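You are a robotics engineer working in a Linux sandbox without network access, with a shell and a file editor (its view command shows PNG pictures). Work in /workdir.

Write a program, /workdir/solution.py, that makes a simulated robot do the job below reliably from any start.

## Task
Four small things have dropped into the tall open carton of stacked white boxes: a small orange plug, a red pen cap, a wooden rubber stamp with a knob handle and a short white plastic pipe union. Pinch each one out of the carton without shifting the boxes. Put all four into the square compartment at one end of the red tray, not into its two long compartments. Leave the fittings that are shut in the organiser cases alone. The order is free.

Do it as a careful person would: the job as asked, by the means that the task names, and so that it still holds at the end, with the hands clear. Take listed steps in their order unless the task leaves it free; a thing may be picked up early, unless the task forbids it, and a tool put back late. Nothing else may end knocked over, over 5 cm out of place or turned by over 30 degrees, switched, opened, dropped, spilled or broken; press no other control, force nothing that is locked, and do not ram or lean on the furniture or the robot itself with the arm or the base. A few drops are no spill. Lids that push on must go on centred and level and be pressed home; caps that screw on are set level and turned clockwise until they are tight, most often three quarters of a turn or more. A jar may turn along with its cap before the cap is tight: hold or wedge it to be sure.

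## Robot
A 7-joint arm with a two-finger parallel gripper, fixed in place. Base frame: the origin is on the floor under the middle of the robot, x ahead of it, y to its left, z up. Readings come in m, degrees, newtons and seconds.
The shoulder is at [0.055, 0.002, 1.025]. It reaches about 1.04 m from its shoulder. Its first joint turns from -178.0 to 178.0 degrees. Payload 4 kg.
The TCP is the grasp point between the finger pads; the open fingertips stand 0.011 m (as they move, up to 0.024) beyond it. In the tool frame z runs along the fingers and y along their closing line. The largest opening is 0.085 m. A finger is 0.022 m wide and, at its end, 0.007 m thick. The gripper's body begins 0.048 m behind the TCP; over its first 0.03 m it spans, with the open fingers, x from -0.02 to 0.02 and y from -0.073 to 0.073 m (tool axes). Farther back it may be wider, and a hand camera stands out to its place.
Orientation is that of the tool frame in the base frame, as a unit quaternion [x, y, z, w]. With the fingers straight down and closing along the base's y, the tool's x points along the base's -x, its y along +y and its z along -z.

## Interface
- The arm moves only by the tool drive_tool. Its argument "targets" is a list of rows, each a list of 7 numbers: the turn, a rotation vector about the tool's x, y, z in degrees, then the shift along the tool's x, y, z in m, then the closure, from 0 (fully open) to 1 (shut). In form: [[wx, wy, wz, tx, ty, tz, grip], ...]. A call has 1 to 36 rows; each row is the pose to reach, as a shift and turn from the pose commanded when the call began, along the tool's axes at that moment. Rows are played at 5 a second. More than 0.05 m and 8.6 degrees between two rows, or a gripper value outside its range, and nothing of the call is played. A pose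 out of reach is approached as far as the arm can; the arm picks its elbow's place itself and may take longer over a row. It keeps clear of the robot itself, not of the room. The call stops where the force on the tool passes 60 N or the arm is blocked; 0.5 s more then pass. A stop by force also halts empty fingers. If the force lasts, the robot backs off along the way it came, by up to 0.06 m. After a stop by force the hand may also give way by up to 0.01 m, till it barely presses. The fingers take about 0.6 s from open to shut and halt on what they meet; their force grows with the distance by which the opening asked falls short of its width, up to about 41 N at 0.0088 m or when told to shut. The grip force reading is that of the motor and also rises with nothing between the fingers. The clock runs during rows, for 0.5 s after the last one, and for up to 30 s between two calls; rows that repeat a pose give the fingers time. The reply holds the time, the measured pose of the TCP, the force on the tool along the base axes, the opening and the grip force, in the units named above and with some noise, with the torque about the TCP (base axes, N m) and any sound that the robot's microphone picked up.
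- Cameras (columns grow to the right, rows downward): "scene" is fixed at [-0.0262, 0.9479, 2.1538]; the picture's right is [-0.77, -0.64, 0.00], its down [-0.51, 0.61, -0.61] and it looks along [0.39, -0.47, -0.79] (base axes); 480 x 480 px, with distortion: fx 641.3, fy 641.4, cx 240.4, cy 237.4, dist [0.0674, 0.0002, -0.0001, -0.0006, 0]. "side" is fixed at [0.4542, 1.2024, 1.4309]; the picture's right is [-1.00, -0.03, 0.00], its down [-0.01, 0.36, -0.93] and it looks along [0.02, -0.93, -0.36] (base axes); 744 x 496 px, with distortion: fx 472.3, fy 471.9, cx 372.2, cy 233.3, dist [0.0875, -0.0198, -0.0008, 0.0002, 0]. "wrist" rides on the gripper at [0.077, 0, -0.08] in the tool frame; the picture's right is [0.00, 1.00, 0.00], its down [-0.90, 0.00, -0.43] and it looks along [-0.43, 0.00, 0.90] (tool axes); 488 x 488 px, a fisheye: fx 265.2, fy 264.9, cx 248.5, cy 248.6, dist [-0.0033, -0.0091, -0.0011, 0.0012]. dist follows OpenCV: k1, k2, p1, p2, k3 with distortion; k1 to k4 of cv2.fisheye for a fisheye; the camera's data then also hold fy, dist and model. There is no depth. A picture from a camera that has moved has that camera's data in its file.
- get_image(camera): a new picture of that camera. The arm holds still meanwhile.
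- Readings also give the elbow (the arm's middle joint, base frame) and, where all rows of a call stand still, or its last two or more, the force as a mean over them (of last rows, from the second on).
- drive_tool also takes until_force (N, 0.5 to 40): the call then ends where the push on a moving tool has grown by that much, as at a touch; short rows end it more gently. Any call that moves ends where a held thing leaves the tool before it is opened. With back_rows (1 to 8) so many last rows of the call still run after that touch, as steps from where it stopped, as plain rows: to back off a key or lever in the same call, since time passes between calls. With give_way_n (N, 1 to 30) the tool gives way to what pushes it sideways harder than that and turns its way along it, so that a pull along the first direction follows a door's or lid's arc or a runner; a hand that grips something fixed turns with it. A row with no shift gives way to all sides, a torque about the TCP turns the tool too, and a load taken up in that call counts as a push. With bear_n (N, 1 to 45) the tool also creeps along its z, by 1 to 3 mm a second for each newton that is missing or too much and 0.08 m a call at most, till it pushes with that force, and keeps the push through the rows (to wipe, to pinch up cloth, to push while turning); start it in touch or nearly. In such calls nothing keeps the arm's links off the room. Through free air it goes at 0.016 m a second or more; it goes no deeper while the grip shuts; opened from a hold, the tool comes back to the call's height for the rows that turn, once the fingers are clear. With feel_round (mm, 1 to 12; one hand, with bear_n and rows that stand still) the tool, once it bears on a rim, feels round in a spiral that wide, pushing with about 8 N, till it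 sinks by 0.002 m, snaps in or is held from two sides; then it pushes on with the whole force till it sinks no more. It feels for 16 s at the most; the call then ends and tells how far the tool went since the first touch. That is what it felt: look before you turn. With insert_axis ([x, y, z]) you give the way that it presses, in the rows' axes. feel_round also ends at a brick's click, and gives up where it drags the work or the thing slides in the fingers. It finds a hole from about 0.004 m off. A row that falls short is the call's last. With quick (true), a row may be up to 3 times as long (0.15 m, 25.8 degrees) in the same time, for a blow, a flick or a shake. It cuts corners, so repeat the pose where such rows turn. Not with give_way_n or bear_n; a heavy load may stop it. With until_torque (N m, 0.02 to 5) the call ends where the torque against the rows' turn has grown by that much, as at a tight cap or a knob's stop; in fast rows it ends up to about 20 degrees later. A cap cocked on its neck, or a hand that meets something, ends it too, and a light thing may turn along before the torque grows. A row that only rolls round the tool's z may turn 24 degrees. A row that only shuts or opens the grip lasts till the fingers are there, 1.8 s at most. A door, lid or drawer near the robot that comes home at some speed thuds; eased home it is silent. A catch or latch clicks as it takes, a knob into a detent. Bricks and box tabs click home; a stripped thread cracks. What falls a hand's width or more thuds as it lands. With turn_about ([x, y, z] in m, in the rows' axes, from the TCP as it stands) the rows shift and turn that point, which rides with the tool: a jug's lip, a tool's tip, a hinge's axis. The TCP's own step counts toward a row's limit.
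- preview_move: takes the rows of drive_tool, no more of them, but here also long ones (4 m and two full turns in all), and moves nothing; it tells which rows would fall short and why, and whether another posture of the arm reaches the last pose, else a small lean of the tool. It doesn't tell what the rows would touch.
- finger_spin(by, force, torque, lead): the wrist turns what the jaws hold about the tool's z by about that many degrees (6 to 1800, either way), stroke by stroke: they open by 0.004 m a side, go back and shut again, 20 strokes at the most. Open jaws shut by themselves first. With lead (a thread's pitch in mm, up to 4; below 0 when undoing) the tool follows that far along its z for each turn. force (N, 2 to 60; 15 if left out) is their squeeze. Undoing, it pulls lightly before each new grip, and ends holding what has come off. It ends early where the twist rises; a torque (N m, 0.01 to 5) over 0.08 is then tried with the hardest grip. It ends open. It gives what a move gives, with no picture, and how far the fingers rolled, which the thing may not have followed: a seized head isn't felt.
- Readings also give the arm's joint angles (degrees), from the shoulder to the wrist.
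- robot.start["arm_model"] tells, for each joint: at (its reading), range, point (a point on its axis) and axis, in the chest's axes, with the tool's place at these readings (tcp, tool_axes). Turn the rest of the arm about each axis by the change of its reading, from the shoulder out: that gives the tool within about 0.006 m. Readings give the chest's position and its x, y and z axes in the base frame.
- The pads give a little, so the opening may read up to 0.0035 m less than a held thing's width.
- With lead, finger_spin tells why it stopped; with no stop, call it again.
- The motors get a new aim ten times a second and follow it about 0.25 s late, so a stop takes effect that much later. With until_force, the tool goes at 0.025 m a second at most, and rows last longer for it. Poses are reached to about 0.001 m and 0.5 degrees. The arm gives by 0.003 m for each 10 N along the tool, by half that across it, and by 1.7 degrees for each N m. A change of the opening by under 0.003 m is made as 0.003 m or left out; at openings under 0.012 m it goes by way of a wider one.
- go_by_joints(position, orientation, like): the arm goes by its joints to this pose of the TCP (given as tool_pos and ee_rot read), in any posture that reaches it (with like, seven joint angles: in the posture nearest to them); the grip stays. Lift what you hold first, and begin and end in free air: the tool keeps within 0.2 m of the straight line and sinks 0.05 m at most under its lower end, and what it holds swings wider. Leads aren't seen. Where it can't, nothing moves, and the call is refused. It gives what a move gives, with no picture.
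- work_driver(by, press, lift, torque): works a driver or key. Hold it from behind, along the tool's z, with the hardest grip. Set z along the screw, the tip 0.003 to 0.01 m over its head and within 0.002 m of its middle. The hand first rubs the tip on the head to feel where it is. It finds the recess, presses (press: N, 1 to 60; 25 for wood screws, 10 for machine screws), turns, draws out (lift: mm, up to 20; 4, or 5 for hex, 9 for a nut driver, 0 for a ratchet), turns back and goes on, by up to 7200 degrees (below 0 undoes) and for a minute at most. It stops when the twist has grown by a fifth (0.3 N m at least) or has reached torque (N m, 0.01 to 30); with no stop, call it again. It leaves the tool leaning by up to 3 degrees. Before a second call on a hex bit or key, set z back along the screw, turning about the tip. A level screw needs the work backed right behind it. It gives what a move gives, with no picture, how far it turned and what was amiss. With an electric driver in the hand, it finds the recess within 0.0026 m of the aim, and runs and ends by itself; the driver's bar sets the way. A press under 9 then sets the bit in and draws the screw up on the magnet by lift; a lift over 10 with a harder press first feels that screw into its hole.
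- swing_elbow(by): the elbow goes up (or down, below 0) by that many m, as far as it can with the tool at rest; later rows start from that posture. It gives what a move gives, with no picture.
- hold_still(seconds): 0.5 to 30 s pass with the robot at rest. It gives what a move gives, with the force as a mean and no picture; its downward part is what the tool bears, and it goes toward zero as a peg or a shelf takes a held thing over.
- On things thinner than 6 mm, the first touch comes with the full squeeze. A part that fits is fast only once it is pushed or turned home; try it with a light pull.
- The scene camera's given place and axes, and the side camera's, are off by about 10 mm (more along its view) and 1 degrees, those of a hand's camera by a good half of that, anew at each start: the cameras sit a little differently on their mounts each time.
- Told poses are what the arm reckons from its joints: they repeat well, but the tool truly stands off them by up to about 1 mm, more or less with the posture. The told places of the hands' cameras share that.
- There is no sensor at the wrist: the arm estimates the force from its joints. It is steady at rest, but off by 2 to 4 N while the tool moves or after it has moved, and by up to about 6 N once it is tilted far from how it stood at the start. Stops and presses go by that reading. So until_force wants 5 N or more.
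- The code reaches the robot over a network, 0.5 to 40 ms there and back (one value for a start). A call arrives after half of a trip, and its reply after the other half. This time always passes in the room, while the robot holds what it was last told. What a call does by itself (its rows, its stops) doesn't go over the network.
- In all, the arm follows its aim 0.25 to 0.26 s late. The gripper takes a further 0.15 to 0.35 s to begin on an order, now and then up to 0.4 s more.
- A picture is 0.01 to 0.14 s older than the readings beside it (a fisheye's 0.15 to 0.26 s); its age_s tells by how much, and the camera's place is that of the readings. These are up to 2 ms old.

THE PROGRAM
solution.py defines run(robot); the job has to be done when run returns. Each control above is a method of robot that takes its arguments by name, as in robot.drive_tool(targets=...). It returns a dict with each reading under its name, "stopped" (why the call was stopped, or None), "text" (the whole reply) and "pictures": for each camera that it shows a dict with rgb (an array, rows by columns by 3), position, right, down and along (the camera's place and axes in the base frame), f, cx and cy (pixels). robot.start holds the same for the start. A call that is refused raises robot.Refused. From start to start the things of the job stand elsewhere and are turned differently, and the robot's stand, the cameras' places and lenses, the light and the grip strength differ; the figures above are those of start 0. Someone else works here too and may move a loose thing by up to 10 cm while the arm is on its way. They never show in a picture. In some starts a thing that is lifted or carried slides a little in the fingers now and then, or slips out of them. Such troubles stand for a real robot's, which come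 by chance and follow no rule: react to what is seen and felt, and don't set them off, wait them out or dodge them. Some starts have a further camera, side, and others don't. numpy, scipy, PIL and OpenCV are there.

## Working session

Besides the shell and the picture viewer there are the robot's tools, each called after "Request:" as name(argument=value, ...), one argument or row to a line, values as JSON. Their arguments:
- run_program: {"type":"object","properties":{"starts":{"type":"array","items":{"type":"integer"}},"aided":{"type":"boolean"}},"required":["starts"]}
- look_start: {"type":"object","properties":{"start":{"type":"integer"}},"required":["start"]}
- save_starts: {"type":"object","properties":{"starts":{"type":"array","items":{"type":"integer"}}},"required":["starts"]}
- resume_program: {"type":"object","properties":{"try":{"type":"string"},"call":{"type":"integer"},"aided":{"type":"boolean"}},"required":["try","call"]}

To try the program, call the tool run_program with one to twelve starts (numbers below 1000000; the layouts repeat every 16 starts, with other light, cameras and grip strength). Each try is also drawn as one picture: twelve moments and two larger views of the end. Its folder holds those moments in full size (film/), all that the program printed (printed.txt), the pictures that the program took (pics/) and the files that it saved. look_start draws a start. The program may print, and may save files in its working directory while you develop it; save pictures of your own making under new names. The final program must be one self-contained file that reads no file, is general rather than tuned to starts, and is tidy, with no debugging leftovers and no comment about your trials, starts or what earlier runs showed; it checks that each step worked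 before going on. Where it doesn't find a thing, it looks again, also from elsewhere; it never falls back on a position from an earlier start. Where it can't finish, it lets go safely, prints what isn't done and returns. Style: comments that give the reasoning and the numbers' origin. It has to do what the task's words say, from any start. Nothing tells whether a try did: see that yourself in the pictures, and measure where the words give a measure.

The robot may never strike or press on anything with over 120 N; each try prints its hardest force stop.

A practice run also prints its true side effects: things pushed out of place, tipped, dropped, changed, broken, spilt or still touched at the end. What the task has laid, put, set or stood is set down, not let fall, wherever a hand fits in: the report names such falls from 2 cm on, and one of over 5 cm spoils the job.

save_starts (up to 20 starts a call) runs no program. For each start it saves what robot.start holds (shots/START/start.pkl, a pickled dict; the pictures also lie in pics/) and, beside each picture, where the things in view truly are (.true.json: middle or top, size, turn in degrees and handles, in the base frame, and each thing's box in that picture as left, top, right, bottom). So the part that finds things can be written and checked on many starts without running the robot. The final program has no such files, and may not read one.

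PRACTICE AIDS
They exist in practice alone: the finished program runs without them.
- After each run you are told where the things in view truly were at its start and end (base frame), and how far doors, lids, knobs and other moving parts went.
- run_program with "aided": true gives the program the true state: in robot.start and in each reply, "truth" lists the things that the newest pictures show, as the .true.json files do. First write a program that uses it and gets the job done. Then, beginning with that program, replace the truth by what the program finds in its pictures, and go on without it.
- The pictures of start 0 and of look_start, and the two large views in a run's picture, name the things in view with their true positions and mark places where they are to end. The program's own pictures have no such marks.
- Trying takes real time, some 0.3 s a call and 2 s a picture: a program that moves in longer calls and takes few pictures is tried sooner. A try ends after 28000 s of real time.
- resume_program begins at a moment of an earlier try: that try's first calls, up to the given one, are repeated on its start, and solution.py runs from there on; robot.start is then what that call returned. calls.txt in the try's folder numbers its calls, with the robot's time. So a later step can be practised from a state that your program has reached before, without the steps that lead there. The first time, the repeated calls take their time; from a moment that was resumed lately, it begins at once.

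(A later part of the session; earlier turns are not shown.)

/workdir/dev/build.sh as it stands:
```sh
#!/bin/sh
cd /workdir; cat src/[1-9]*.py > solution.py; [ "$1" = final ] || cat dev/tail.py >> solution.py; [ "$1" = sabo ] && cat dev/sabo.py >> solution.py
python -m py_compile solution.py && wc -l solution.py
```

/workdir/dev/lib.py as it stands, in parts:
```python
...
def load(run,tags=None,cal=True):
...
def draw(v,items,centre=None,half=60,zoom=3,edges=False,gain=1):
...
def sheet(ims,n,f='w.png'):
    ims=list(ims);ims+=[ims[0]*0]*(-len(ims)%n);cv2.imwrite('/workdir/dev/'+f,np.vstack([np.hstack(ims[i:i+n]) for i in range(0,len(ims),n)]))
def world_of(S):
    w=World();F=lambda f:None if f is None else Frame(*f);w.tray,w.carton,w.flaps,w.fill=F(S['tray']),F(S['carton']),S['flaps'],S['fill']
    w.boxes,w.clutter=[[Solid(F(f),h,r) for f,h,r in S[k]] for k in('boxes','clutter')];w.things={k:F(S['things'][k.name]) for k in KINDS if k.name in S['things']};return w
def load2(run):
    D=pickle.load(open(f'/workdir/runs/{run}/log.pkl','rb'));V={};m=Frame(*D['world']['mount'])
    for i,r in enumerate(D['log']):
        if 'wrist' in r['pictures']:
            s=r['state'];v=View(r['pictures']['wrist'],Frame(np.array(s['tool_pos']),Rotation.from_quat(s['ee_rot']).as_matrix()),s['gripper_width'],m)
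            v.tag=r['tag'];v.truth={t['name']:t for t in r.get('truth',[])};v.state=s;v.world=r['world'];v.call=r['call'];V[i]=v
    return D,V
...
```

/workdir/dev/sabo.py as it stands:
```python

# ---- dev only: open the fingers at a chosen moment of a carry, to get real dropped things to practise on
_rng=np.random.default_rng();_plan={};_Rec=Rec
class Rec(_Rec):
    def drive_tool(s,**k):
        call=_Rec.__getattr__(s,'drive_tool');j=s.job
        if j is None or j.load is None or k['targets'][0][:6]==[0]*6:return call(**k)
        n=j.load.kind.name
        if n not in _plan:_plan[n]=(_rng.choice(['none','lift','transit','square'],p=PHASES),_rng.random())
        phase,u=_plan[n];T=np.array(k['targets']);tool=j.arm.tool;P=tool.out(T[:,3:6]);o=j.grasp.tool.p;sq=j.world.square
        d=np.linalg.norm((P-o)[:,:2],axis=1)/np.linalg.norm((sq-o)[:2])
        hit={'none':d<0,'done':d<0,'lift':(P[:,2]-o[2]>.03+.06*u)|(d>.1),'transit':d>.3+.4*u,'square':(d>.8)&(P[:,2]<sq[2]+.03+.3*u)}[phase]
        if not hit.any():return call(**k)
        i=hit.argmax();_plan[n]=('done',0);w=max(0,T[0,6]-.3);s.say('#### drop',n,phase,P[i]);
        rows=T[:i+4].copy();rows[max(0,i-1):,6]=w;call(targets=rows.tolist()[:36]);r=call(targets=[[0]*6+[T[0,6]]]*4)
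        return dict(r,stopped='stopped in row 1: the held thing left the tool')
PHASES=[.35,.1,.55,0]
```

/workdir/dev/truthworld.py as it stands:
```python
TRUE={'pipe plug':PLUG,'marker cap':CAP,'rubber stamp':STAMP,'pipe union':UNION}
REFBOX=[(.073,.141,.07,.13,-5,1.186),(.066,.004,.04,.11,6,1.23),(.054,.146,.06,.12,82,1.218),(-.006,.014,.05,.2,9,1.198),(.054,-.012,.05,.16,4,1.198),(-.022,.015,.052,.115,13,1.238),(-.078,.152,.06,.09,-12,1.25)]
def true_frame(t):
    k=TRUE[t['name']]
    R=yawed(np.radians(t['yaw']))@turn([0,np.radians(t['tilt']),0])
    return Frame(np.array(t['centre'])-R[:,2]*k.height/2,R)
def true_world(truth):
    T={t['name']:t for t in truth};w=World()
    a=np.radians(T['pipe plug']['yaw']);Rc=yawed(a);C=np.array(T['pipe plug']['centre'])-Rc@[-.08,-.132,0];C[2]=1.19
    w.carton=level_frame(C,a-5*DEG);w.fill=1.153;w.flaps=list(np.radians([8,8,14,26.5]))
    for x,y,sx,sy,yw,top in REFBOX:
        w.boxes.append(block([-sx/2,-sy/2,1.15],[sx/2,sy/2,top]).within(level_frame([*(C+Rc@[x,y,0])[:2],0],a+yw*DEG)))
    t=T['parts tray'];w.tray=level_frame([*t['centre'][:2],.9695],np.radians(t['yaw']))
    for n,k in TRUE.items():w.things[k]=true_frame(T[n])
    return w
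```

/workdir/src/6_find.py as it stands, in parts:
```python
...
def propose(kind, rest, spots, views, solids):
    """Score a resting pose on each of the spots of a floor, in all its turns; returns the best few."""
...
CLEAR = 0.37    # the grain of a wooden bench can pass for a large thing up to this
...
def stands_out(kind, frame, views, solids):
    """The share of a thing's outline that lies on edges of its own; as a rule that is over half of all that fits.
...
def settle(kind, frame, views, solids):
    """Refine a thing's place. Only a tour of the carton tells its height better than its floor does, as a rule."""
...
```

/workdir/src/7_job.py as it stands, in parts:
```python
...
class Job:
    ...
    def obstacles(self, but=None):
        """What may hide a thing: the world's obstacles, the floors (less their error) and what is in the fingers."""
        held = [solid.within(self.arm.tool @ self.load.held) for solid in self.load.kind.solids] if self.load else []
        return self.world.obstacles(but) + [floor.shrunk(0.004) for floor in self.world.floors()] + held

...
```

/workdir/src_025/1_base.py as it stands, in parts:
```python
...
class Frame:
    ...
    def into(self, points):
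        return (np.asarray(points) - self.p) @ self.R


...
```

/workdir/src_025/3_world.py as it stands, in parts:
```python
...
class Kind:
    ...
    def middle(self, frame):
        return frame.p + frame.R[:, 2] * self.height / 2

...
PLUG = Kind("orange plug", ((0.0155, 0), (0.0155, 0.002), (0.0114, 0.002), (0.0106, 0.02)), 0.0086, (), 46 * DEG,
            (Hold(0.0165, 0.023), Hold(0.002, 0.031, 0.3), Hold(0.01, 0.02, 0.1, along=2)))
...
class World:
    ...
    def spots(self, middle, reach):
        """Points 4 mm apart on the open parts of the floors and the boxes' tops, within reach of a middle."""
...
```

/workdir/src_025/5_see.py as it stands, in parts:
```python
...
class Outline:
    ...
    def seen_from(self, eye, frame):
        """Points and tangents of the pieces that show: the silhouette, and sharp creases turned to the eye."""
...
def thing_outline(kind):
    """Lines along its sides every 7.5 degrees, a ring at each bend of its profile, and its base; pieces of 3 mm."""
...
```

View /workdir/dev/w.png

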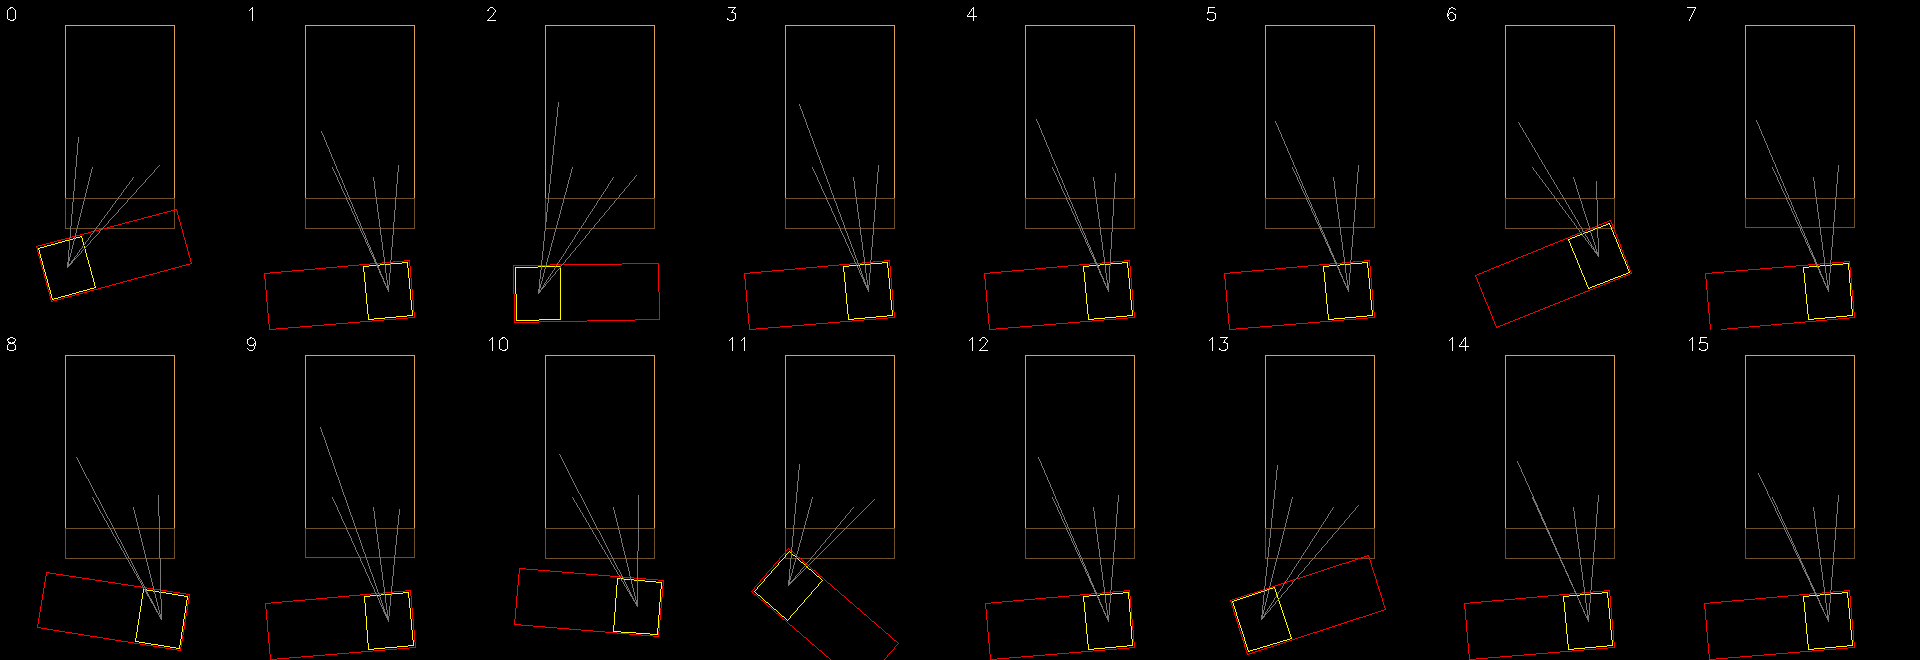

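View /workdir/start0/pics/000_scene.png

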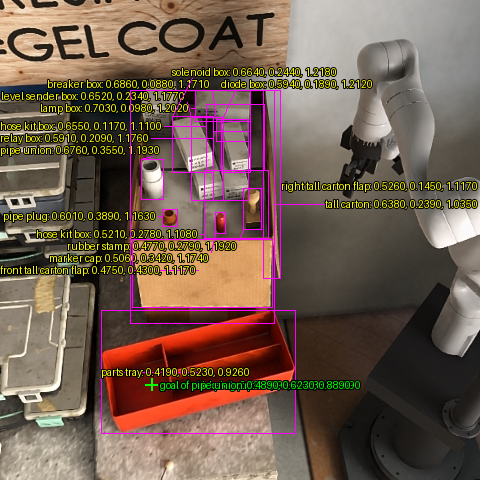

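```bash
cd /workdir
awk 'length>120{print FILENAME": "FNR}' src/*.py; sed -i 's/^PHASES=.*/PHASES=[.3,.1,.5,.1]/' dev/sabo.py; sh dev/build.sh sabo
```

```text
2374 solution.py
```

Request:
run_program(
  starts=[208,209,210,212,214,216,219],
  aided=true,
)

```text
start 208: the program ran to its end; ended at 1482 s after 513 calls; force stops 0; side effects: stamp was dropped, not set down; marker/cap was dropped, not set down; case f cap was dropped, not set down; pipe union was dropped, not set down; picture: runs/028_start208/film.png
truly, at the start (base frame, m): pipe plug middle [0.601, 0.389, 1.163], turned -135.0 degrees; parts tray middle [0.419, 0.523, 0.926], turned 55.0 degrees; rubber stamp middle [0.477, 0.279, 1.192], turned -45.0 degrees; marker cap middle [0.506, 0.342, 1.174], turned -135.0 degrees; pipe union middle [0.676, 0.355, 1.193], turned 95.0 degrees; right tall carton flap middle [0.526, 0.145, 1.117], turned to 262.0 degrees (shut 0.0, open 190.0); diode box middle [0.594, 0.189, 1.212], turned -129.0 degrees; relay box middle [0.591, 0.209, 1.176], turned -131.0 degrees; hose kit box middle [0.521, 0.278, 1.108], turned -140.0 degrees; hose kit box middle [0.655, 0.117, 1.11], turned -140.0 degrees; breaker box middle [0.686, 0.088, 1.171], turned -140.0 degrees; lamp box middle [0.703, 0.098, 1.202], turned -53.0 degrees; level sender box middle [0.652, 0.234, 1.177], turned -126.0 degrees; tall carton middle [0.638, 0.239, 1.035], turned -135.0 degrees; solenoid box middle [0.664, 0.244, 1.218], turned -122.0 degrees; front tall carton flap middle [0.475, 0.43, 1.117], turned to 243.5 degrees (shut 0.0, open 190.0)
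truly, at the end (base frame, m): pipe plug middle [0.661, 0.586, 0.893], turned -51.0 degrees; parts tray middle [0.419, 0.523, 0.926], turned 55.0 degrees; rubber stamp middle [0.495, 0.589, 0.922], turned -26.0 degrees; marker cap middle [0.441, 0.512, 0.895], turned 102.0 degrees; pipe union middle [0.835, 0.251, 0.922], turned -94.0 degrees; front tall carton flap middle [0.477, 0.427, 1.115], turned to 246.5 degrees (shut 0.0, open 190.0); hose kit box middle [0.62, 0.361, 1.108], turned -140.0 degrees; right taped organiser latch middle [0.617, 0.784, 0.969], turned to -0.0 degrees (shut 0.0, open 75.0); hose kit box middle [0.521, 0.278, 1.108], turned -140.0 degrees; hose barb middle [0.708, 0.697, 0.926], turned -116.0 degrees; right flat organiser latch middle [0.587, 0.784, 0.892], turned to -0.0 degrees (shut 0.0, open 75.0); drain plug middle [0.738, 0.654, 0.926], turned -118.0 degrees; hex nut middle [0.716, 0.636, 0.87], turned -133.0 degrees; left tall carton flap middle [0.756, 0.338, 1.114], turned to 256.5 degrees (shut 0.0, open 190.0); hose barb middle [0.755, 0.573, 0.874], turned -125.0 degrees; right slim organiser latch middle [0.817, 0.518, 0.962], turned to -0.0 degrees (shut 0.0, open 75.0)
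truly, parts that move: right tall carton flap turns from 0 (shut) to 190 (open) degrees: 262 at the start, 262 to 262 on the way, 262 at the end; front tall carton flap turns from 0 (shut) to 190 (open) degrees: 243.5 at the start, 243.5 to 246.5 on the way, 246.5 at the end; left tall carton flap turns from 0 (shut) to 190 (open) degrees: 256 at the start, 256 to 256.5 on the way, 256.5 at the end; back tall carton flap turns from 0 (shut) to 190 (open) degrees: 262 at the start, 262 to 262 on the way, 262 at the end; right taped organiser latch turns from 0 (shut) to 75 (open) degrees: -0 at the start, -0 to -0 on the way, -0 at the end; right grey organiser latch turns from 0 (shut) to 75 (open) degrees: -0 at the start, -0 to -0 on the way, -0 at the end; right scuffed organiser latch turns from 0 (shut) to 75 (open) degrees: -0 at the start, -0 to -0 on the way, -0 at the end; right flat organiser latch turns from 0 (shut) to 75 (open) degrees: -0 at the start, -0 to -0 on the way, -0 at the end
the orange plug has gone from its place; looking again
the orange plug slipped; looking again
the orange plug wasn't found; looking again
the red pen cap slipped; looking again
no clear grasp for the red pen cap; looking again
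no clear grasp for the red pen cap; looking again
the rubber stamp slipped; looking again
the pipe union slipped; looking again
the pipe union wasn't found; looking again
the pipe union wasn't found; looking again
no clear grasp for the red pen cap; looking again
no clear grasp for the red pen cap; looking again
no clear grasp for the red pen cap; looking again
Not seen in the square compartment: red pen cap, pipe union

start 209: the program ran to its end; ended at 822 s after 351 calls; force stops 0; side effects: case f cap was dropped, not set down; marker/cap was dropped, not set down; picture: runs/028_start209/film.png
truly, at the start (base frame, m): pipe plug middle [0.672, 0.318, 1.163], turned -135.0 degrees; parts tray middle [0.453, 0.552, 0.926], turned -135.0 degrees; rubber stamp middle [0.548, 0.209, 1.192], turned -45.0 degrees; marker cap middle [0.577, 0.271, 1.174], turned -135.0 degrees; pipe union middle [0.75, 0.267, 1.193], turned 146.0 degrees; right tall carton flap middle [0.596, 0.075, 1.117], turned to 262.0 degrees (shut 0.0, open 190.0); hose kit box middle [0.591, 0.207, 1.108], turned -140.0 degrees; relay box middle [0.662, 0.138, 1.176], turned -131.0 degrees; diode box middle [0.664, 0.118, 1.212], turned -129.0 degrees; hose kit box middle [0.726, 0.046, 1.11], turned -140.0 degrees; breaker box middle [0.757, 0.017, 1.171], turned -140.0 degrees; level sender box middle [0.723, 0.164, 1.177], turned -126.0 degrees; tall carton middle [0.709, 0.168, 1.035], turned -135.0 degrees; front tall carton flap middle [0.545, 0.359, 1.117], turned to 243.5 degrees (shut 0.0, open 190.0); lamp box middle [0.774, 0.028, 1.202], turned -53.0 degrees; solenoid box middle [0.735, 0.173, 1.218], turned -122.0 degrees
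truly, at the end (base frame, m): pipe plug middle [0.535, 0.329, 0.895], turned -98.0 degrees; parts tray middle [0.452, 0.551, 0.926], turned -135.0 degrees; rubber stamp middle [0.392, 0.456, 0.901], turned -43.0 degrees; marker cap middle [0.549, 0.392, 0.892], turned 72.0 degrees; pipe union middle [0.329, 0.487, 0.926], turned -83.0 degrees; front tall carton flap middle [0.546, 0.359, 1.116], turned to 244.0 degrees (shut 0.0, open 190.0); right taped organiser latch middle [0.688, 0.714, 0.969], turned to -0.0 degrees (shut 0.0, open 75.0); right flat organiser latch middle [0.658, 0.713, 0.892], turned to -0.0 degrees (shut 0.0, open 75.0); hose kit box middle [0.591, 0.207, 1.108], turned -140.0 degrees; hose kit box middle [0.691, 0.291, 1.108], turned -140.0 degrees
truly, parts that move: right tall carton flap turns from 0 (shut) to 190 (open) degrees: 262 at the start, 262 to 262 on the way, 262 at the end; front tall carton flap turns from 0 (shut) to 190 (open) degrees: 243.5 at the start, 243.5 to 244 on the way, 244 at the end; back tall carton flap turns from 0 (shut) to 190 (open) degrees: 262 at the start, 262 to 262 on the way, 262 at the end; left tall carton flap turns from 0 (shut) to 190 (open) degrees: 256 at the start, 256 to 256.1 on the way, 256.1 at the end; right taped organiser latch turns from 0 (shut) to 75 (open) degrees: -0 at the start, -0 to -0 on the way, -0 at the end; right flat organiser latch turns from 0 (shut) to 75 (open) degrees: -0 at the start, -0 to -0 on the way, -0 at the end; taped organiser lid turns from 0 (shut) to 115 (open) degrees: 2.3 at the start, 2.3 to 2.3 on the way, 2.3 at the end; right grey organiser latch turns from 0 (shut) to 75 (open) degrees: -0 at the start, -0 to -0 on the way, -0 at the end
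the orange plug slipped; looking again
no clear grasp for the orange plug; looking again
no clear grasp for the orange plug; looking again
the red pen cap slipped; looking again
no clear grasp for the red pen cap; looking again
no clear grasp for the red pen cap; looking again
the rubber stamp slipped; looking again
the pipe union slipped; looking again
the pipe union slipped; looking again
no clear grasp for the orange plug; looking again
no clear grasp for the orange plug; looking again
no clear grasp for the orange plug; looking again
no clear grasp for the red pen cap; looking again
no clear grasp for the red pen cap; looking again
no clear grasp for the red pen cap; looking again
Not seen in the square compartment: orange plug, red pen cap

start 210: the program ran to its end; ended at 797 s after 355 calls; force stops 0; side effects: none; picture: runs/028_start210/film.png
truly, at the start (base frame, m): pipe plug middle [0.65, -0.15, 1.163], turned -180.0 degrees; parts tray middle [0.642, 0.165, 0.926], turned -4.0 degrees; rubber stamp middle [0.494, -0.116, 1.192], turned -173.0 degrees; marker cap middle [0.55, -0.116, 1.174], turned -180.0 degrees; pipe union middle [0.672, -0.314, 1.196], turned -50.0 degrees; front tall carton flap middle [0.59, -0.032, 1.117], turned to 243.5 degrees (shut 0.0, open 190.0); hose kit box middle [0.515, -0.172, 1.108], turned 175.0 degrees; hose kit box middle [0.644, -0.183, 1.108], turned 175.0 degrees; right tall carton flap middle [0.424, -0.269, 1.117], turned to 262.0 degrees (shut 0.0, open 190.0); relay box middle [0.516, -0.27, 1.176], turned -176.0 degrees; diode box middle [0.503, -0.286, 1.212], turned -174.0 degrees; level sender box middle [0.577, -0.296, 1.177], turned -171.0 degrees; tall carton middle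 [0.57, -0.282, 1.035], turned -180.0 degrees
truly, at the end (base frame, m): pipe plug middle [0.689, -0.089, 1.164], turned 175.0 degrees; parts tray middle [0.642, 0.165, 0.926], turned -4.0 degrees; rubber stamp middle [0.72, 0.132, 0.925], turned -94.0 degrees; marker cap middle [0.765, 0.161, 0.907], turned -156.0 degrees; pipe union middle [0.739, 0.191, 0.926], turned 30.0 degrees; front tall carton flap middle [0.589, -0.032, 1.117], turned to 243.6 degrees (shut 0.0, open 190.0); right taped organiser latch middle [0.941, 0.118, 0.969], turned to -0.0 degrees (shut 0.0, open 75.0); hose kit box middle [0.644, -0.183, 1.108], turned 175.0 degrees; hose barb middle [0.943, -0.008, 0.926], turned -161.0 degrees; drain plug middle [0.934, -0.06, 0.926], turned -163.0 degrees; right flat organiser latch middle [0.92, 0.139, 0.892], turned to -0.0 degrees (shut 0.0, open 75.0); hex nut middle [0.906, -0.057, 0.87], turned -178.0 degrees; right scuffed organiser latch middle [0.945, -0.216, 1.05], turned to -0.0 degrees (shut 0.0, open 75.0); hose kit box middle [0.515, -0.172, 1.108], turned 175.0 degrees; right grey organiser latch middle [0.949, -0.228, 1.15], turned to -0.0 degrees (shut 0.0, open 75.0); hose barb middle [0.889, -0.129, 0.874], turned -170.0 degrees
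truly, parts that move: front tall carton flap turns from 0 (shut) to 190 (open) degrees: 243.5 at the start, 243.5 to 243.6 on the way, 243.6 at the end; right tall carton flap turns from 0 (shut) to 190 (open) degrees: 262 at the start, 262 to 262 on the way, 262 at the end; back tall carton flap turns from 0 (shut) to 190 (open) degrees: 262 at the start, 262 to 262 on the way, 262 at the end; left tall carton flap turns from 0 (shut) to 190 (open) degrees: 256 at the start, 256 to 256.1 on the way, 256.1 at the end; right taped organiser latch turns from 0 (shut) to 75 (open) degrees: -0 at the start, -0 to -0 on the way, -0 at the end; right grey organiser latch turns from 0 (shut) to 75 (open) degrees: -0 at the start, -0 to -0 on the way, -0 at the end; right scuffed organiser latch turns from 0 (shut) to 75 (open) degrees: -0 at the start, -0 to -0 on the way, -0 at the end; right flat organiser latch turns from 0 (shut) to 75 (open) degrees: -0 at the start, -0 to -0 on the way, -0 at the end
the orange plug slipped; looking again
the orange plug wasn't found; looking again
the pipe union slipped; looking again
the orange plug wasn't found; looking again
Not seen in the square compartment: orange plug

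start 212: the program ran to its end; ended at 849 s after 367 calls; force stops 0; side effects: marker/cap on the floor; marker/cap was dropped, not set down; picture: runs/028_start212/film.png
truly, at the start (base frame, m): pipe plug middle [0.636, 0.424, 1.163], turned -135.0 degrees; parts tray middle [0.417, 0.658, 0.926], turned -135.0 degrees; rubber stamp middle [0.506, 0.334, 1.192], turned 59.0 degrees; marker cap middle [0.542, 0.377, 1.174], turned -135.0 degrees; pipe union middle [0.744, 0.357, 1.193], turned -125.0 degrees; right tall carton flap middle [0.561, 0.181, 1.117], turned to 262.0 degrees (shut 0.0, open 190.0); diode box middle [0.629, 0.224, 1.212], turned -129.0 degrees; relay box middle [0.626, 0.245, 1.176], turned -131.0 degrees; hose kit box middle [0.556, 0.313, 1.108], turned -140.0 degrees; hose kit box middle [0.691, 0.152, 1.11], turned -140.0 degrees; breaker box middle [0.721, 0.123, 1.171], turned -140.0 degrees; lamp box middle [0.739, 0.134, 1.202], turned -53.0 degrees; level sender box middle [0.688, 0.27, 1.177], turned -126.0 degrees; tall carton middle [0.673, 0.274, 1.035], turned -135.0 degrees; solenoid box middle [0.699, 0.279, 1.218], turned -122.0 degrees; front tall carton flap middle [0.51, 0.465, 1.117], turned to 243.5 degrees (shut 0.0, open 190.0)
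truly, at the end (base frame, m): pipe plug middle [0.34, 0.595, 0.896], turned 133.0 degrees; parts tray middle [0.417, 0.658, 0.926], turned -135.0 degrees; rubber stamp middle [0.318, 0.556, 0.925], turned 116.0 degrees; marker cap middle [-0.203, -0.352, 0.008], turned 124.0 degrees; pipe union middle [0.366, 0.564, 0.926], turned -175.0 degrees; front tall carton flap middle [0.51, 0.465, 1.117], turned to 243.6 degrees (shut 0.0, open 190.0); hose kit box middle [0.556, 0.313, 1.108], turned -140.0 degrees; hose kit box middle [0.656, 0.397, 1.108], turned -140.0 degrees; relay box middle [0.626, 0.245, 1.176], turned -131.0 degrees; right tall carton flap middle [0.561, 0.181, 1.117], turned to 262.0 degrees (shut 0.0, open 190.0); level sender box middle [0.688, 0.27, 1.177], turned -126.0 degrees; diode box middle [0.629, 0.224, 1.212], turned -129.0 degrees; tall carton middle [0.673, 0.274, 1.035], turned -135.0 degrees; solenoid box middle [0.699, 0.28, 1.218], turned -121.0 degrees; right taped organiser latch middle [0.653, 0.82, 0.969], turned to -0.0 degrees (shut 0.0, open 75.0); left tall carton flap middle [0.792, 0.374, 1.114], turned to 256.1 degrees (shut 0.0, open 190.0)
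truly, parts that move: right tall carton flap turns from 0 (shut) to 190 (open) degrees: 262 at the start, 262 to 262 on the way, 262 at the end; front tall carton flap turns from 0 (shut) to 190 (open) degrees: 243.5 at the start, 243.5 to 243.6 on the way, 243.6 at the end; back tall carton flap turns from 0 (shut) to 190 (open) degrees: 262 at the start, 262 to 262 on the way, 262 at the end; left tall carton flap turns from 0 (shut) to 190 (open) degrees: 256 at the start, 256 to 256.1 on the way, 256.1 at the end; right taped organiser latch turns from 0 (shut) to 75 (open) degrees: -0 at the start, -0 to -0 on the way, -0 at the end; right flat organiser latch turns from 0 (shut) to 75 (open) degrees: -0 at the start, -0 to -0 on the way, -0 at the end; right grey organiser latch turns from 0 (shut) to 75 (open) degrees: -0 at the start, -0 to -0 on the way, -0 at the end; taped organiser lid turns from 0 (shut) to 115 (open) degrees: 2.3 at the start, 2.3 to 2.3 on the way, 2.3 at the end
the orange plug slipped; looking again
the red pen cap slipped; looking again
the red pen cap wasn't found; looking again
the pipe union slipped; looking again
the red pen cap wasn't found; looking again
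Not seen in the square compartment: red pen cap

start 214: the program ran to its end; ended at 408 s after 193 calls; force stops 0; side effects: none; picture: runs/028_start214/film.png
truly, at the start (base frame, m): pipe plug middle [0.636, 0.354, 1.163], turned -135.0 degrees; parts tray middle [0.424, 0.525, 0.926], turned -118.0 degrees; rubber stamp middle [0.491, 0.28, 1.192], turned 116.0 degrees; marker cap middle [0.542, 0.307, 1.174], turned -135.0 degrees; pipe union middle [0.736, 0.292, 1.193], turned 8.0 degrees; right tall carton flap middle [0.561, 0.11, 1.117], turned to 262.0 degrees (shut 0.0, open 190.0); hose kit box middle [0.556, 0.243, 1.108], turned -140.0 degrees; diode box middle [0.629, 0.154, 1.212], turned -129.0 degrees; relay box middle [0.626, 0.174, 1.176], turned -131.0 degrees; hose kit box middle [0.691, 0.081, 1.11], turned -140.0 degrees; breaker box middle [0.721, 0.052, 1.171], turned -140.0 degrees; level sender box middle [0.688, 0.199, 1.177], turned -126.0 degrees; lamp box middle [0.739, 0.063, 1.202], turned -53.0 degrees; tall carton middle [0.673, 0.204, 1.035], turned -135.0 degrees; solenoid box middle [0.699, 0.209, 1.218], turned -122.0 degrees; front tall carton flap middle [0.51, 0.394, 1.117], turned to 243.5 degrees (shut 0.0, open 190.0)
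truly, at the end (base frame, m): pipe plug middle [0.332, 0.434, 0.899], turned -155.0 degrees; parts tray middle [0.424, 0.525, 0.926], turned -118.0 degrees; rubber stamp middle [0.334, 0.399, 0.925], turned 162.0 degrees; marker cap middle [0.352, 0.446, 0.896], turned 49.0 degrees; pipe union middle [0.397, 0.412, 0.926], turned -112.0 degrees; front tall carton flap middle [0.51, 0.394, 1.117], turned to 243.7 degrees (shut 0.0, open 190.0); hose kit box middle [0.657, 0.326, 1.108], turned -140.0 degrees; hose kit box middle [0.556, 0.242, 1.108], turned -140.0 degrees; relay box middle [0.626, 0.174, 1.176], turned -131.0 degrees; level sender box middle [0.688, 0.199, 1.177], turned -126.0 degrees; right taped organiser latch middle [0.653, 0.749, 0.969], turned to -0.0 degrees (shut 0.0, open 75.0); tall carton middle [0.673, 0.204, 1.035], turned -135.0 degrees; solenoid box middle [0.699, 0.209, 1.218], turned -122.0 degrees; diode box middle [0.629, 0.154, 1.212], turned -129.0 degrees; right tall carton flap middle [0.561, 0.11, 1.117], turned to 262.1 degrees (shut 0.0, open 190.0); left tall carton flap middle [0.792, 0.303, 1.114], turned to 256.1 degrees (shut 0.0, open 190.0)
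truly, parts that move: right tall carton flap turns from 0 (shut) to 190 (open) degrees: 262 at the start, 262 to 262.1 on the way, 262.1 at the end; front tall carton flap turns from 0 (shut) to 190 (open) degrees: 243.5 at the start, 243.5 to 243.7 on the way, 243.7 at the end; left tall carton flap turns from 0 (shut) to 190 (open) degrees: 256 at the start, 256 to 256.1 on the way, 256.1 at the end; back tall carton flap turns from 0 (shut) to 190 (open) degrees: 262 at the start, 262 to 262 on the way, 262 at the end; right taped organiser latch turns from 0 (shut) to 75 (open) degrees: -0 at the start, -0 to -0 on the way, -0 at the end; right flat organiser latch turns from 0 (shut) to 75 (open) degrees: -0 at the start, -0 to -0 on the way, -0 at the end
the orange plug slipped; looking again
the red pen cap slipped; looking again
the pipe union slipped; looking again
All four things are in the square compartment.

start 216: the program ran to its end; ended at 746 s after 301 calls; force stops 0; side effects: none; picture: runs/028_start216/film.png
truly, at the start (base frame, m): pipe plug middle [0.601, 0.318, 1.163], turned -135.0 degrees; parts tray middle [0.378, 0.503, 0.926], turned -149.0 degrees; rubber stamp middle [0.477, 0.209, 1.192], turned -45.0 degrees; marker cap middle [0.506, 0.271, 1.174], turned -135.0 degrees; pipe union middle [0.696, 0.267, 1.193], turned -20.0 degrees; right tall carton flap middle [0.526, 0.075, 1.117], turned to 262.0 degrees (shut 0.0, open 190.0); hose kit box middle [0.521, 0.207, 1.108], turned -140.0 degrees; relay box middle [0.591, 0.138, 1.176], turned -131.0 degrees; diode box middle [0.594, 0.118, 1.212], turned -129.0 degrees; hose kit box middle [0.655, 0.046, 1.11], turned -140.0 degrees; breaker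 box middle [0.686, 0.017, 1.171], turned -140.0 degrees; level sender box middle [0.652, 0.164, 1.177], turned -126.0 degrees; tall carton middle [0.638, 0.168, 1.035], turned -135.0 degrees; lamp box middle [0.703, 0.028, 1.202], turned -53.0 degrees; solenoid box middle [0.664, 0.173, 1.218], turned -122.0 degrees; front tall carton flap middle [0.475, 0.359, 1.117], turned to 243.5 degrees (shut 0.0, open 190.0)
truly, at the end (base frame, m): pipe plug middle [0.251, 0.434, 0.896], turned -147.0 degrees; parts tray middle [0.374, 0.509, 0.926], turned -149.0 degrees; rubber stamp middle [0.299, 0.429, 0.925], turned 58.0 degrees; marker cap middle [0.285, 0.494, 0.896], turned -166.0 degrees; pipe union middle [0.428, 0.427, 0.904], turned 115.0 degrees; front tall carton flap middle [0.484, 0.348, 1.111], turned to 254.9 degrees (shut 0.0, open 190.0); hose kit box middle [0.521, 0.207, 1.108], turned -140.0 degrees; hose kit box middle [0.62, 0.291, 1.108], turned -140.0 degrees; right tall carton flap middle [0.526, 0.075, 1.117], turned to 262.0 degrees (shut 0.0, open 190.0); relay box middle [0.591, 0.138, 1.176], turned -131.0 degrees; diode box middle [0.594, 0.118, 1.212], turned -129.0 degrees
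truly, parts that move: right tall carton flap turns from 0 (shut) to 190 (open) degrees: 262 at the start, 262 to 262 on the way, 262 at the end; front tall carton flap turns from 0 (shut) to 190 (open) degrees: 243.5 at the start, 243.5 to 254.9 on the way, 254.9 at the end; back tall carton flap turns from 0 (shut) to 190 (open) degrees: 262 at the start, 262 to 262 on the way, 262 at the end; left tall carton flap turns from 0 (shut) to 190 (open) degrees: 256 at the start, 256 to 256.1 on the way, 256.1 at the end; right flat organiser latch turns from 0 (shut) to 75 (open) degrees: -0 at the start, -0 to -0 on the way, -0 at the end; right taped organiser latch turns from 0 (shut) to 75 (open) degrees: -0 at the start, -0 to -0 on the way, -0 at the end; right slim organiser latch turns from 0 (shut) to 75 (open) degrees: -0 at the start, -0 to -0 on the way, -0 at the end
the red pen cap slipped; looking again
the rubber stamp slipped; looking again
the pipe union slipped; looking again
the pipe union slipped; looking again
the pipe union slipped; looking again
the pipe union slipped; looking again
the hand was stopped on its way down to the pipe union; looking again
the hand was stopped on its way down to the pipe union; looking again
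Not seen in the square compartment: pipe union

start 219: the program ran to its end; ended at 997 s after 398 calls; force stops 0; side effects: stamp on the floor; picture: runs/028_start219/film.png
truly, at the start (base frame, m): pipe plug middle [0.672, 0.318, 1.163], turned -135.0 degrees; parts tray middle [0.455, 0.528, 0.926], turned -1.0 degrees; rubber stamp middle [0.549, 0.223, 1.192], turned -37.0 degrees; marker cap middle [0.577, 0.271, 1.174], turned -135.0 degrees; pipe union middle [0.75, 0.277, 1.193], turned -99.0 degrees; right tall carton flap middle [0.596, 0.075, 1.117], turned to 262.0 degrees (shut 0.0, open 190.0); hose kit box middle [0.591, 0.207, 1.108], turned -140.0 degrees; relay box middle [0.662, 0.138, 1.176], turned -131.0 degrees; diode box middle [0.664, 0.118, 1.212], turned -129.0 degrees; hose kit box middle [0.726, 0.046, 1.11], turned -140.0 degrees; breaker box middle [0.757, 0.017, 1.171], turned -140.0 degrees; level sender box middle [0.723, 0.164, 1.177], turned -126.0 degrees; tall carton middle [0.709, 0.168, 1.035], turned -135.0 degrees; lamp box middle [0.774, 0.028, 1.202], turned -53.0 degrees; front tall carton flap middle [0.545, 0.359, 1.117], turned to 243.5 degrees (shut 0.0, open 190.0); solenoid box middle [0.735, 0.173, 1.218], turned -122.0 degrees
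truly, at the end (base frame, m): pipe plug middle [0.608, 0.49, 0.899], turned 110.0 degrees; parts tray middle [0.451, 0.518, 0.926], turned 0.0 degrees; rubber stamp middle [0.134, 1.254, 0.039], turned -21.0 degrees; marker cap middle [0.536, 0.516, 0.894], turned -61.0 degrees; pipe union middle [0.565, 0.496, 0.907], turned -53.0 degrees; front tall carton flap middle [0.546, 0.358, 1.116], turned to 244.7 degrees (shut 0.0, open 190.0); hose kit box middle [0.691, 0.291, 1.108], turned -140.0 degrees; hose kit box middle [0.591, 0.207, 1.108], turned -140.0 degrees; right taped organiser latch middle [0.688, 0.714, 0.969], turned to -0.0 degrees (shut 0.0, open 75.0); relay box middle [0.662, 0.138, 1.176], turned -131.0 degrees; level sender box middle [0.723, 0.164, 1.177], turned -126.0 degrees; right flat organiser latch middle [0.658, 0.713, 0.892], turned to -0.0 degrees (shut 0.0, open 75.0); tall carton middle [0.709, 0.168, 1.035], turned -135.0 degrees; solenoid box middle [0.735, 0.173, 1.218], turned -122.0 degrees; left tall carton flap middle [0.827, 0.268, 1.114], turned to 256.1 degrees (shut 0.0, open 190.0); hose barb middle [0.779, 0.626, 0.926], turned -116.0 degrees
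truly, parts that move: right tall carton flap turns from 0 (shut) to 190 (open) degrees: 262 at the start, 262 to 262 on the way, 262 at the end; front tall carton flap turns from 0 (shut) to 190 (open) degrees: 243.5 at the start, 243.5 to 244.7 on the way, 244.7 at the end; left tall carton flap turns from 0 (shut) to 190 (open) degrees: 256 at the start, 256 to 256.1 on the way, 256.1 at the end; back tall carton flap turns from 0 (shut) to 190 (open) degrees: 262 at the start, 262 to 262 on the way, 262 at the end; right taped organiser latch turns from 0 (shut) to 75 (open) degrees: -0 at the start, -0 to -0 on the way, -0 at the end; right grey organiser latch turns from 0 (shut) to 75 (open) degrees: -0 at the start, -0 to -0 on the way, -0 at the end; right scuffed organiser latch turns from 0 (shut) to 75 (open) degrees: -0 at the start, -0 to -0 on the way, -0 at the end; right flat organiser latch turns from 0 (shut) to 75 (open) degrees: -0 at the start, -0 to -0 on the way, -0 at the end
the orange plug slipped; looking again
the red pen cap slipped; looking again
the rubber stamp slipped; looking again
the rubber stamp wasn't found; looking again
the pipe union slipped; looking again
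the rubber stamp wasn't found; looking again
Not seen in the square compartment: rubber stamp
```

```bash
cd /workdir/runs && grep -n "###\|^##\|find_thing" 028_start210/log.txt | cut -c1-120 | head -50; echo; grep -n "###\|^##\|find_thing.*plug" 028_start208/log.txt | cut -c1-120 | head -50
```

```text
76:      find_thing orange plug 0.59 1.3s
78:      find_thing red pen cap 0.68 1.3s
80:      find_thing rubber stamp 0.53 16.8s
85:      find_thing pipe union 0.43 10.8s
95:      find_thing orange plug 0.54 0.1s
122:      find_thing rubber stamp 0.17 1.6s
139:#### drop orange plug transit [ 0.6826 -0.0722  1.2628]
143:## the orange plug slipped; looking again
173:      find_thing orange plug 0.11 9.2s
198:      find_thing rubber stamp 0.13 11.0s
227:      find_thing orange plug 0.13 5.9s
252:      find_thing rubber stamp 0.14 8.6s
283:      find_thing orange plug 0.28 6.6s
285:      find_thing rubber stamp 0.48 1.5s
316:      find_thing orange plug 0.12 7.2s
347:      find_thing orange plug 0.04 2.7s
375:      find_thing orange plug 0.10 5.4s
405:      find_thing orange plug 0.09 4.5s
435:      find_thing orange plug 0.20 10.0s
464:      find_thing orange plug 0.18 10.9s
465:## the orange plug wasn't found; looking again
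534:## the pipe union slipped; looking again
565:      find_thing orange plug 0.05 6.4s
567:      find_thing pipe union 0.52 2.0s
625:      find_thing orange plug 0.13 5.4s
657:      find_thing orange plug 0.14 9.8s
686:      find_thing orange plug 0.26 7.1s
719:      find_thing orange plug 0.12 7.8s
749:      find_thing orange plug 0.05 5.9s
778:      find_thing orange plug 0.09 8.8s
808:      find_thing orange plug 0.10 6.2s
840:      find_thing orange plug 0.20 12.8s
869:      find_thing orange plug 0.15 9.1s
870:## the orange plug wasn't found; looking again
882:## Not seen in the square compartment: orange plug

80:      find_thing orange plug 0.62 2.7s
113:      find_thing orange plug 0.06 0.7s
116:## the orange plug has gone from its place; looking again
133:      find_thing orange plug 0.57 0.5s
149:#### drop orange plug transit [0.5383 0.5498 1.2649]
153:## the orange plug slipped; looking again
182:      find_thing orange plug 0.16 6.6s
209:      find_thing orange plug 0.09 6.1s
238:      find_thing orange plug 0.11 10.6s
270:      find_thing orange plug 0.03 5.0s
301:      find_thing orange plug 0.14 3.5s
329:      find_thing orange plug 0.24 7.6s
357:      find_thing orange plug 0.12 8.1s
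389:      find_thing orange plug 0.04 6.0s
418:      find_thing orange plug 0.15 10.5s
419:## the orange plug wasn't found; looking again
435:#### drop red pen cap transit [0.4954 0.4807 1.2668]
439:## the red pen cap slipped; looking again
469:      find_thing orange plug 0.17 5.7s
477:## no clear grasp for the red pen cap; looking again
507:      find_thing orange plug 0.06 6.4s
508:## no clear grasp for the red pen cap; looking again
524:#### drop rubber stamp square [0.4971 0.6111 1.2085]
528:## the rubber stamp slipped; looking again
558:      find_thing orange plug 0.36 10.7s
612:      find_thing orange plug 0.35 17.7s
667:      find_thing orange plug 0.35 11.2s
722:      find_thing orange plug 0.08 5.9s
778:      find_thing orange plug 0.08 5.8s
832:      find_thing orange plug 0.41 9.7s
851:      find_thing orange plug 0.41 10.8s
890:#### drop pipe union transit [0.544  0.5501 1.3051]
894:## the pipe union slipped; looking again
1177:## the pipe union wasn't found; looking again
1434:## the pipe union wasn't found; looking again
1489:## no clear grasp for the red pen cap; looking again
1543:## no clear grasp for the red pen cap; looking again
1598:## no clear grasp for the red pen cap; looking again
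1609:## Not seen in the square compartment: red pen cap, pipe union
```

```bash
cd /workdir/dev && cat > c210.py <<'E'
from lib import *
class R:start=pickle.load(open('../shots/0/start.pkl','rb'))
D,V=load2('028_start210');L=open('../runs/028_start210/log.txt').read().split('\n')
idx=lambda a,b:[int(l.split()[2]) for l in L[a:b] if ' picture ' in l]
c=np.array([0.689,-0.089,1.164]);ims=[]
for a,b in((143,173),(227,283),(657,686)):
    I=idx(a,b)[-4:];vs=[V[i] for i in I];job=Job(R);w=job.world=world_of(vs[-1].world);so=job.obstacles(PLUG);print(I,w.carton.into(c),[t for v in vs for n,t in v.truth.items() if 'pipe plug' in n][:1])
    for rest in PLUG.rests:
        for f in propose(PLUG,rest,w.spots(c,.03),vs,so):
            f,fit=settle(PLUG,f,vs,so);print('  ',round(fit,2),round(2*stands_out(PLUG,f,vs,so),2),np.linalg.norm(PLUG.middle(f)-c).round(3),f.R[2,2].round(2))
    ims+=[draw(v,[(c[None],(0,255,0))],c,60,2) for v in vs]
D,V=load2('028_start208');L=open('../runs/028_start208/log.txt').read().split('\n')
for a,b in((528,558),(800,832)):
    I=idx(a,b)[-4:];w=world_of(V[I[-1]+1].world);f=w.things[PLUG];print(w.tray.into(PLUG.middle(f)),f.R[2,2],{k.name:w.tray.into(k.middle(x)) for k,x in w.things.items()})
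    ims+=[draw(V[i],[(thing_outline(PLUG).seen_from(V[i].frame.p,f)[0],(0,255,0))],f.p,40,3) for i in I]
sheet(ims,4)
E
python c210.py
```

```text
[28, 29, 30, 31] [-0.1005 -0.2048 -0.0289] [{'name': 'pipe plug', 'centre': [0.689, -0.089, 1.164], 'size': [0.032, 0.03, 0.02], 'yaw': 175.0, 'tilt': 90, 'foot_top_z': [1.142, 1.186]}]
[36, 37, 38, 39] [-0.1005 -0.2048 -0.0289] [{'name': 'pipe plug', 'centre': [0.689, -0.089, 1.164], 'size': [0.032, 0.03, 0.02], 'yaw': 175.0, 'tilt': 90, 'foot_top_z': [1.142, 1.186]}]
   0.28 0.29 0.003 1.0
   0.0 0.06 0.019 1.0
   0.28 0.28 0.003 1.0
   0.0 0.0 0.033 1.0
   0.21 0.16 0.005 -0.26
   0.24 0.28 0.024 -0.26
   0.22 0.14 0.004 -0.26
   0.25 0.23 0.005 -0.26
   0.0 0.14 0.005 -0.26
   0.0 0.19 0.011 -0.26
   0.31 0.16 0.003 -0.54
   0.25 0.22 0.009 -0.26
   0.13 0.09 0.005 -0.26
   0.14 0.06 0.013 -0.26
   0.27 0.2 0.006 -1.0
   0.2 0.04 0.025 -1.0
   0.0 0.02 0.006 -1.0
[90, 91, 92, 93] [-0.1005 -0.2048 -0.0289] [{'name': 'pipe plug', 'centre': [0.689, -0.089, 1.164], 'size': [0.032, 0.03, 0.02], 'yaw': 175.0, 'tilt': 90, 'foot_top_z': [1.142, 1.186]}]
   0.25 0.3 0.002 1.0
   0.12 0.07 0.018 1.0
   0.25 0.3 0.002 1.0
   0.0 0.04 0.019 1.0
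   0.22 0.19 0.005 -0.26
   0.0 0.1 0.026 -0.26
   0.21 0.14 0.004 -0.26
   0.0 0.18 0.006 -0.26
   0.3 0.17 0.005 -0.45
   0.18 0.16 0.012 -0.26
   0.19 0.16 0.016 -0.26
   0.24 0.19 0.024 -0.26
   0.19 0.16 0.019 -0.26
   0.12 0.04 0.011 -0.26
   0.26 0.16 0.006 -1.0
   0.18 0.04 0.025 -1.0
   0.12 0.03 0.008 -1.0
[ 0.1232 -0.0358 -0.0641] -0.9478077705247038 {'orange plug': array([ 0.1232, -0.0358, -0.0641]), 'red pen cap': array([ 0.0028, -0.0257, -0.0749]), 'pipe union': array([ 0.0114, -0.3078,  0.2228])}
[ 0.0757 -0.0286 -0.0478] -0.9757337010061022 {'orange plug': array([ 0.0757, -0.0286, -0.0478]), 'red pen cap': array([ 0.0041, -0.0232, -0.0749]), 'rubber stamp': array([ 0.1174, -0.0199, -0.0445]), 'pipe union': array([ 0.0111, -0.3076,  0.2228])}
```

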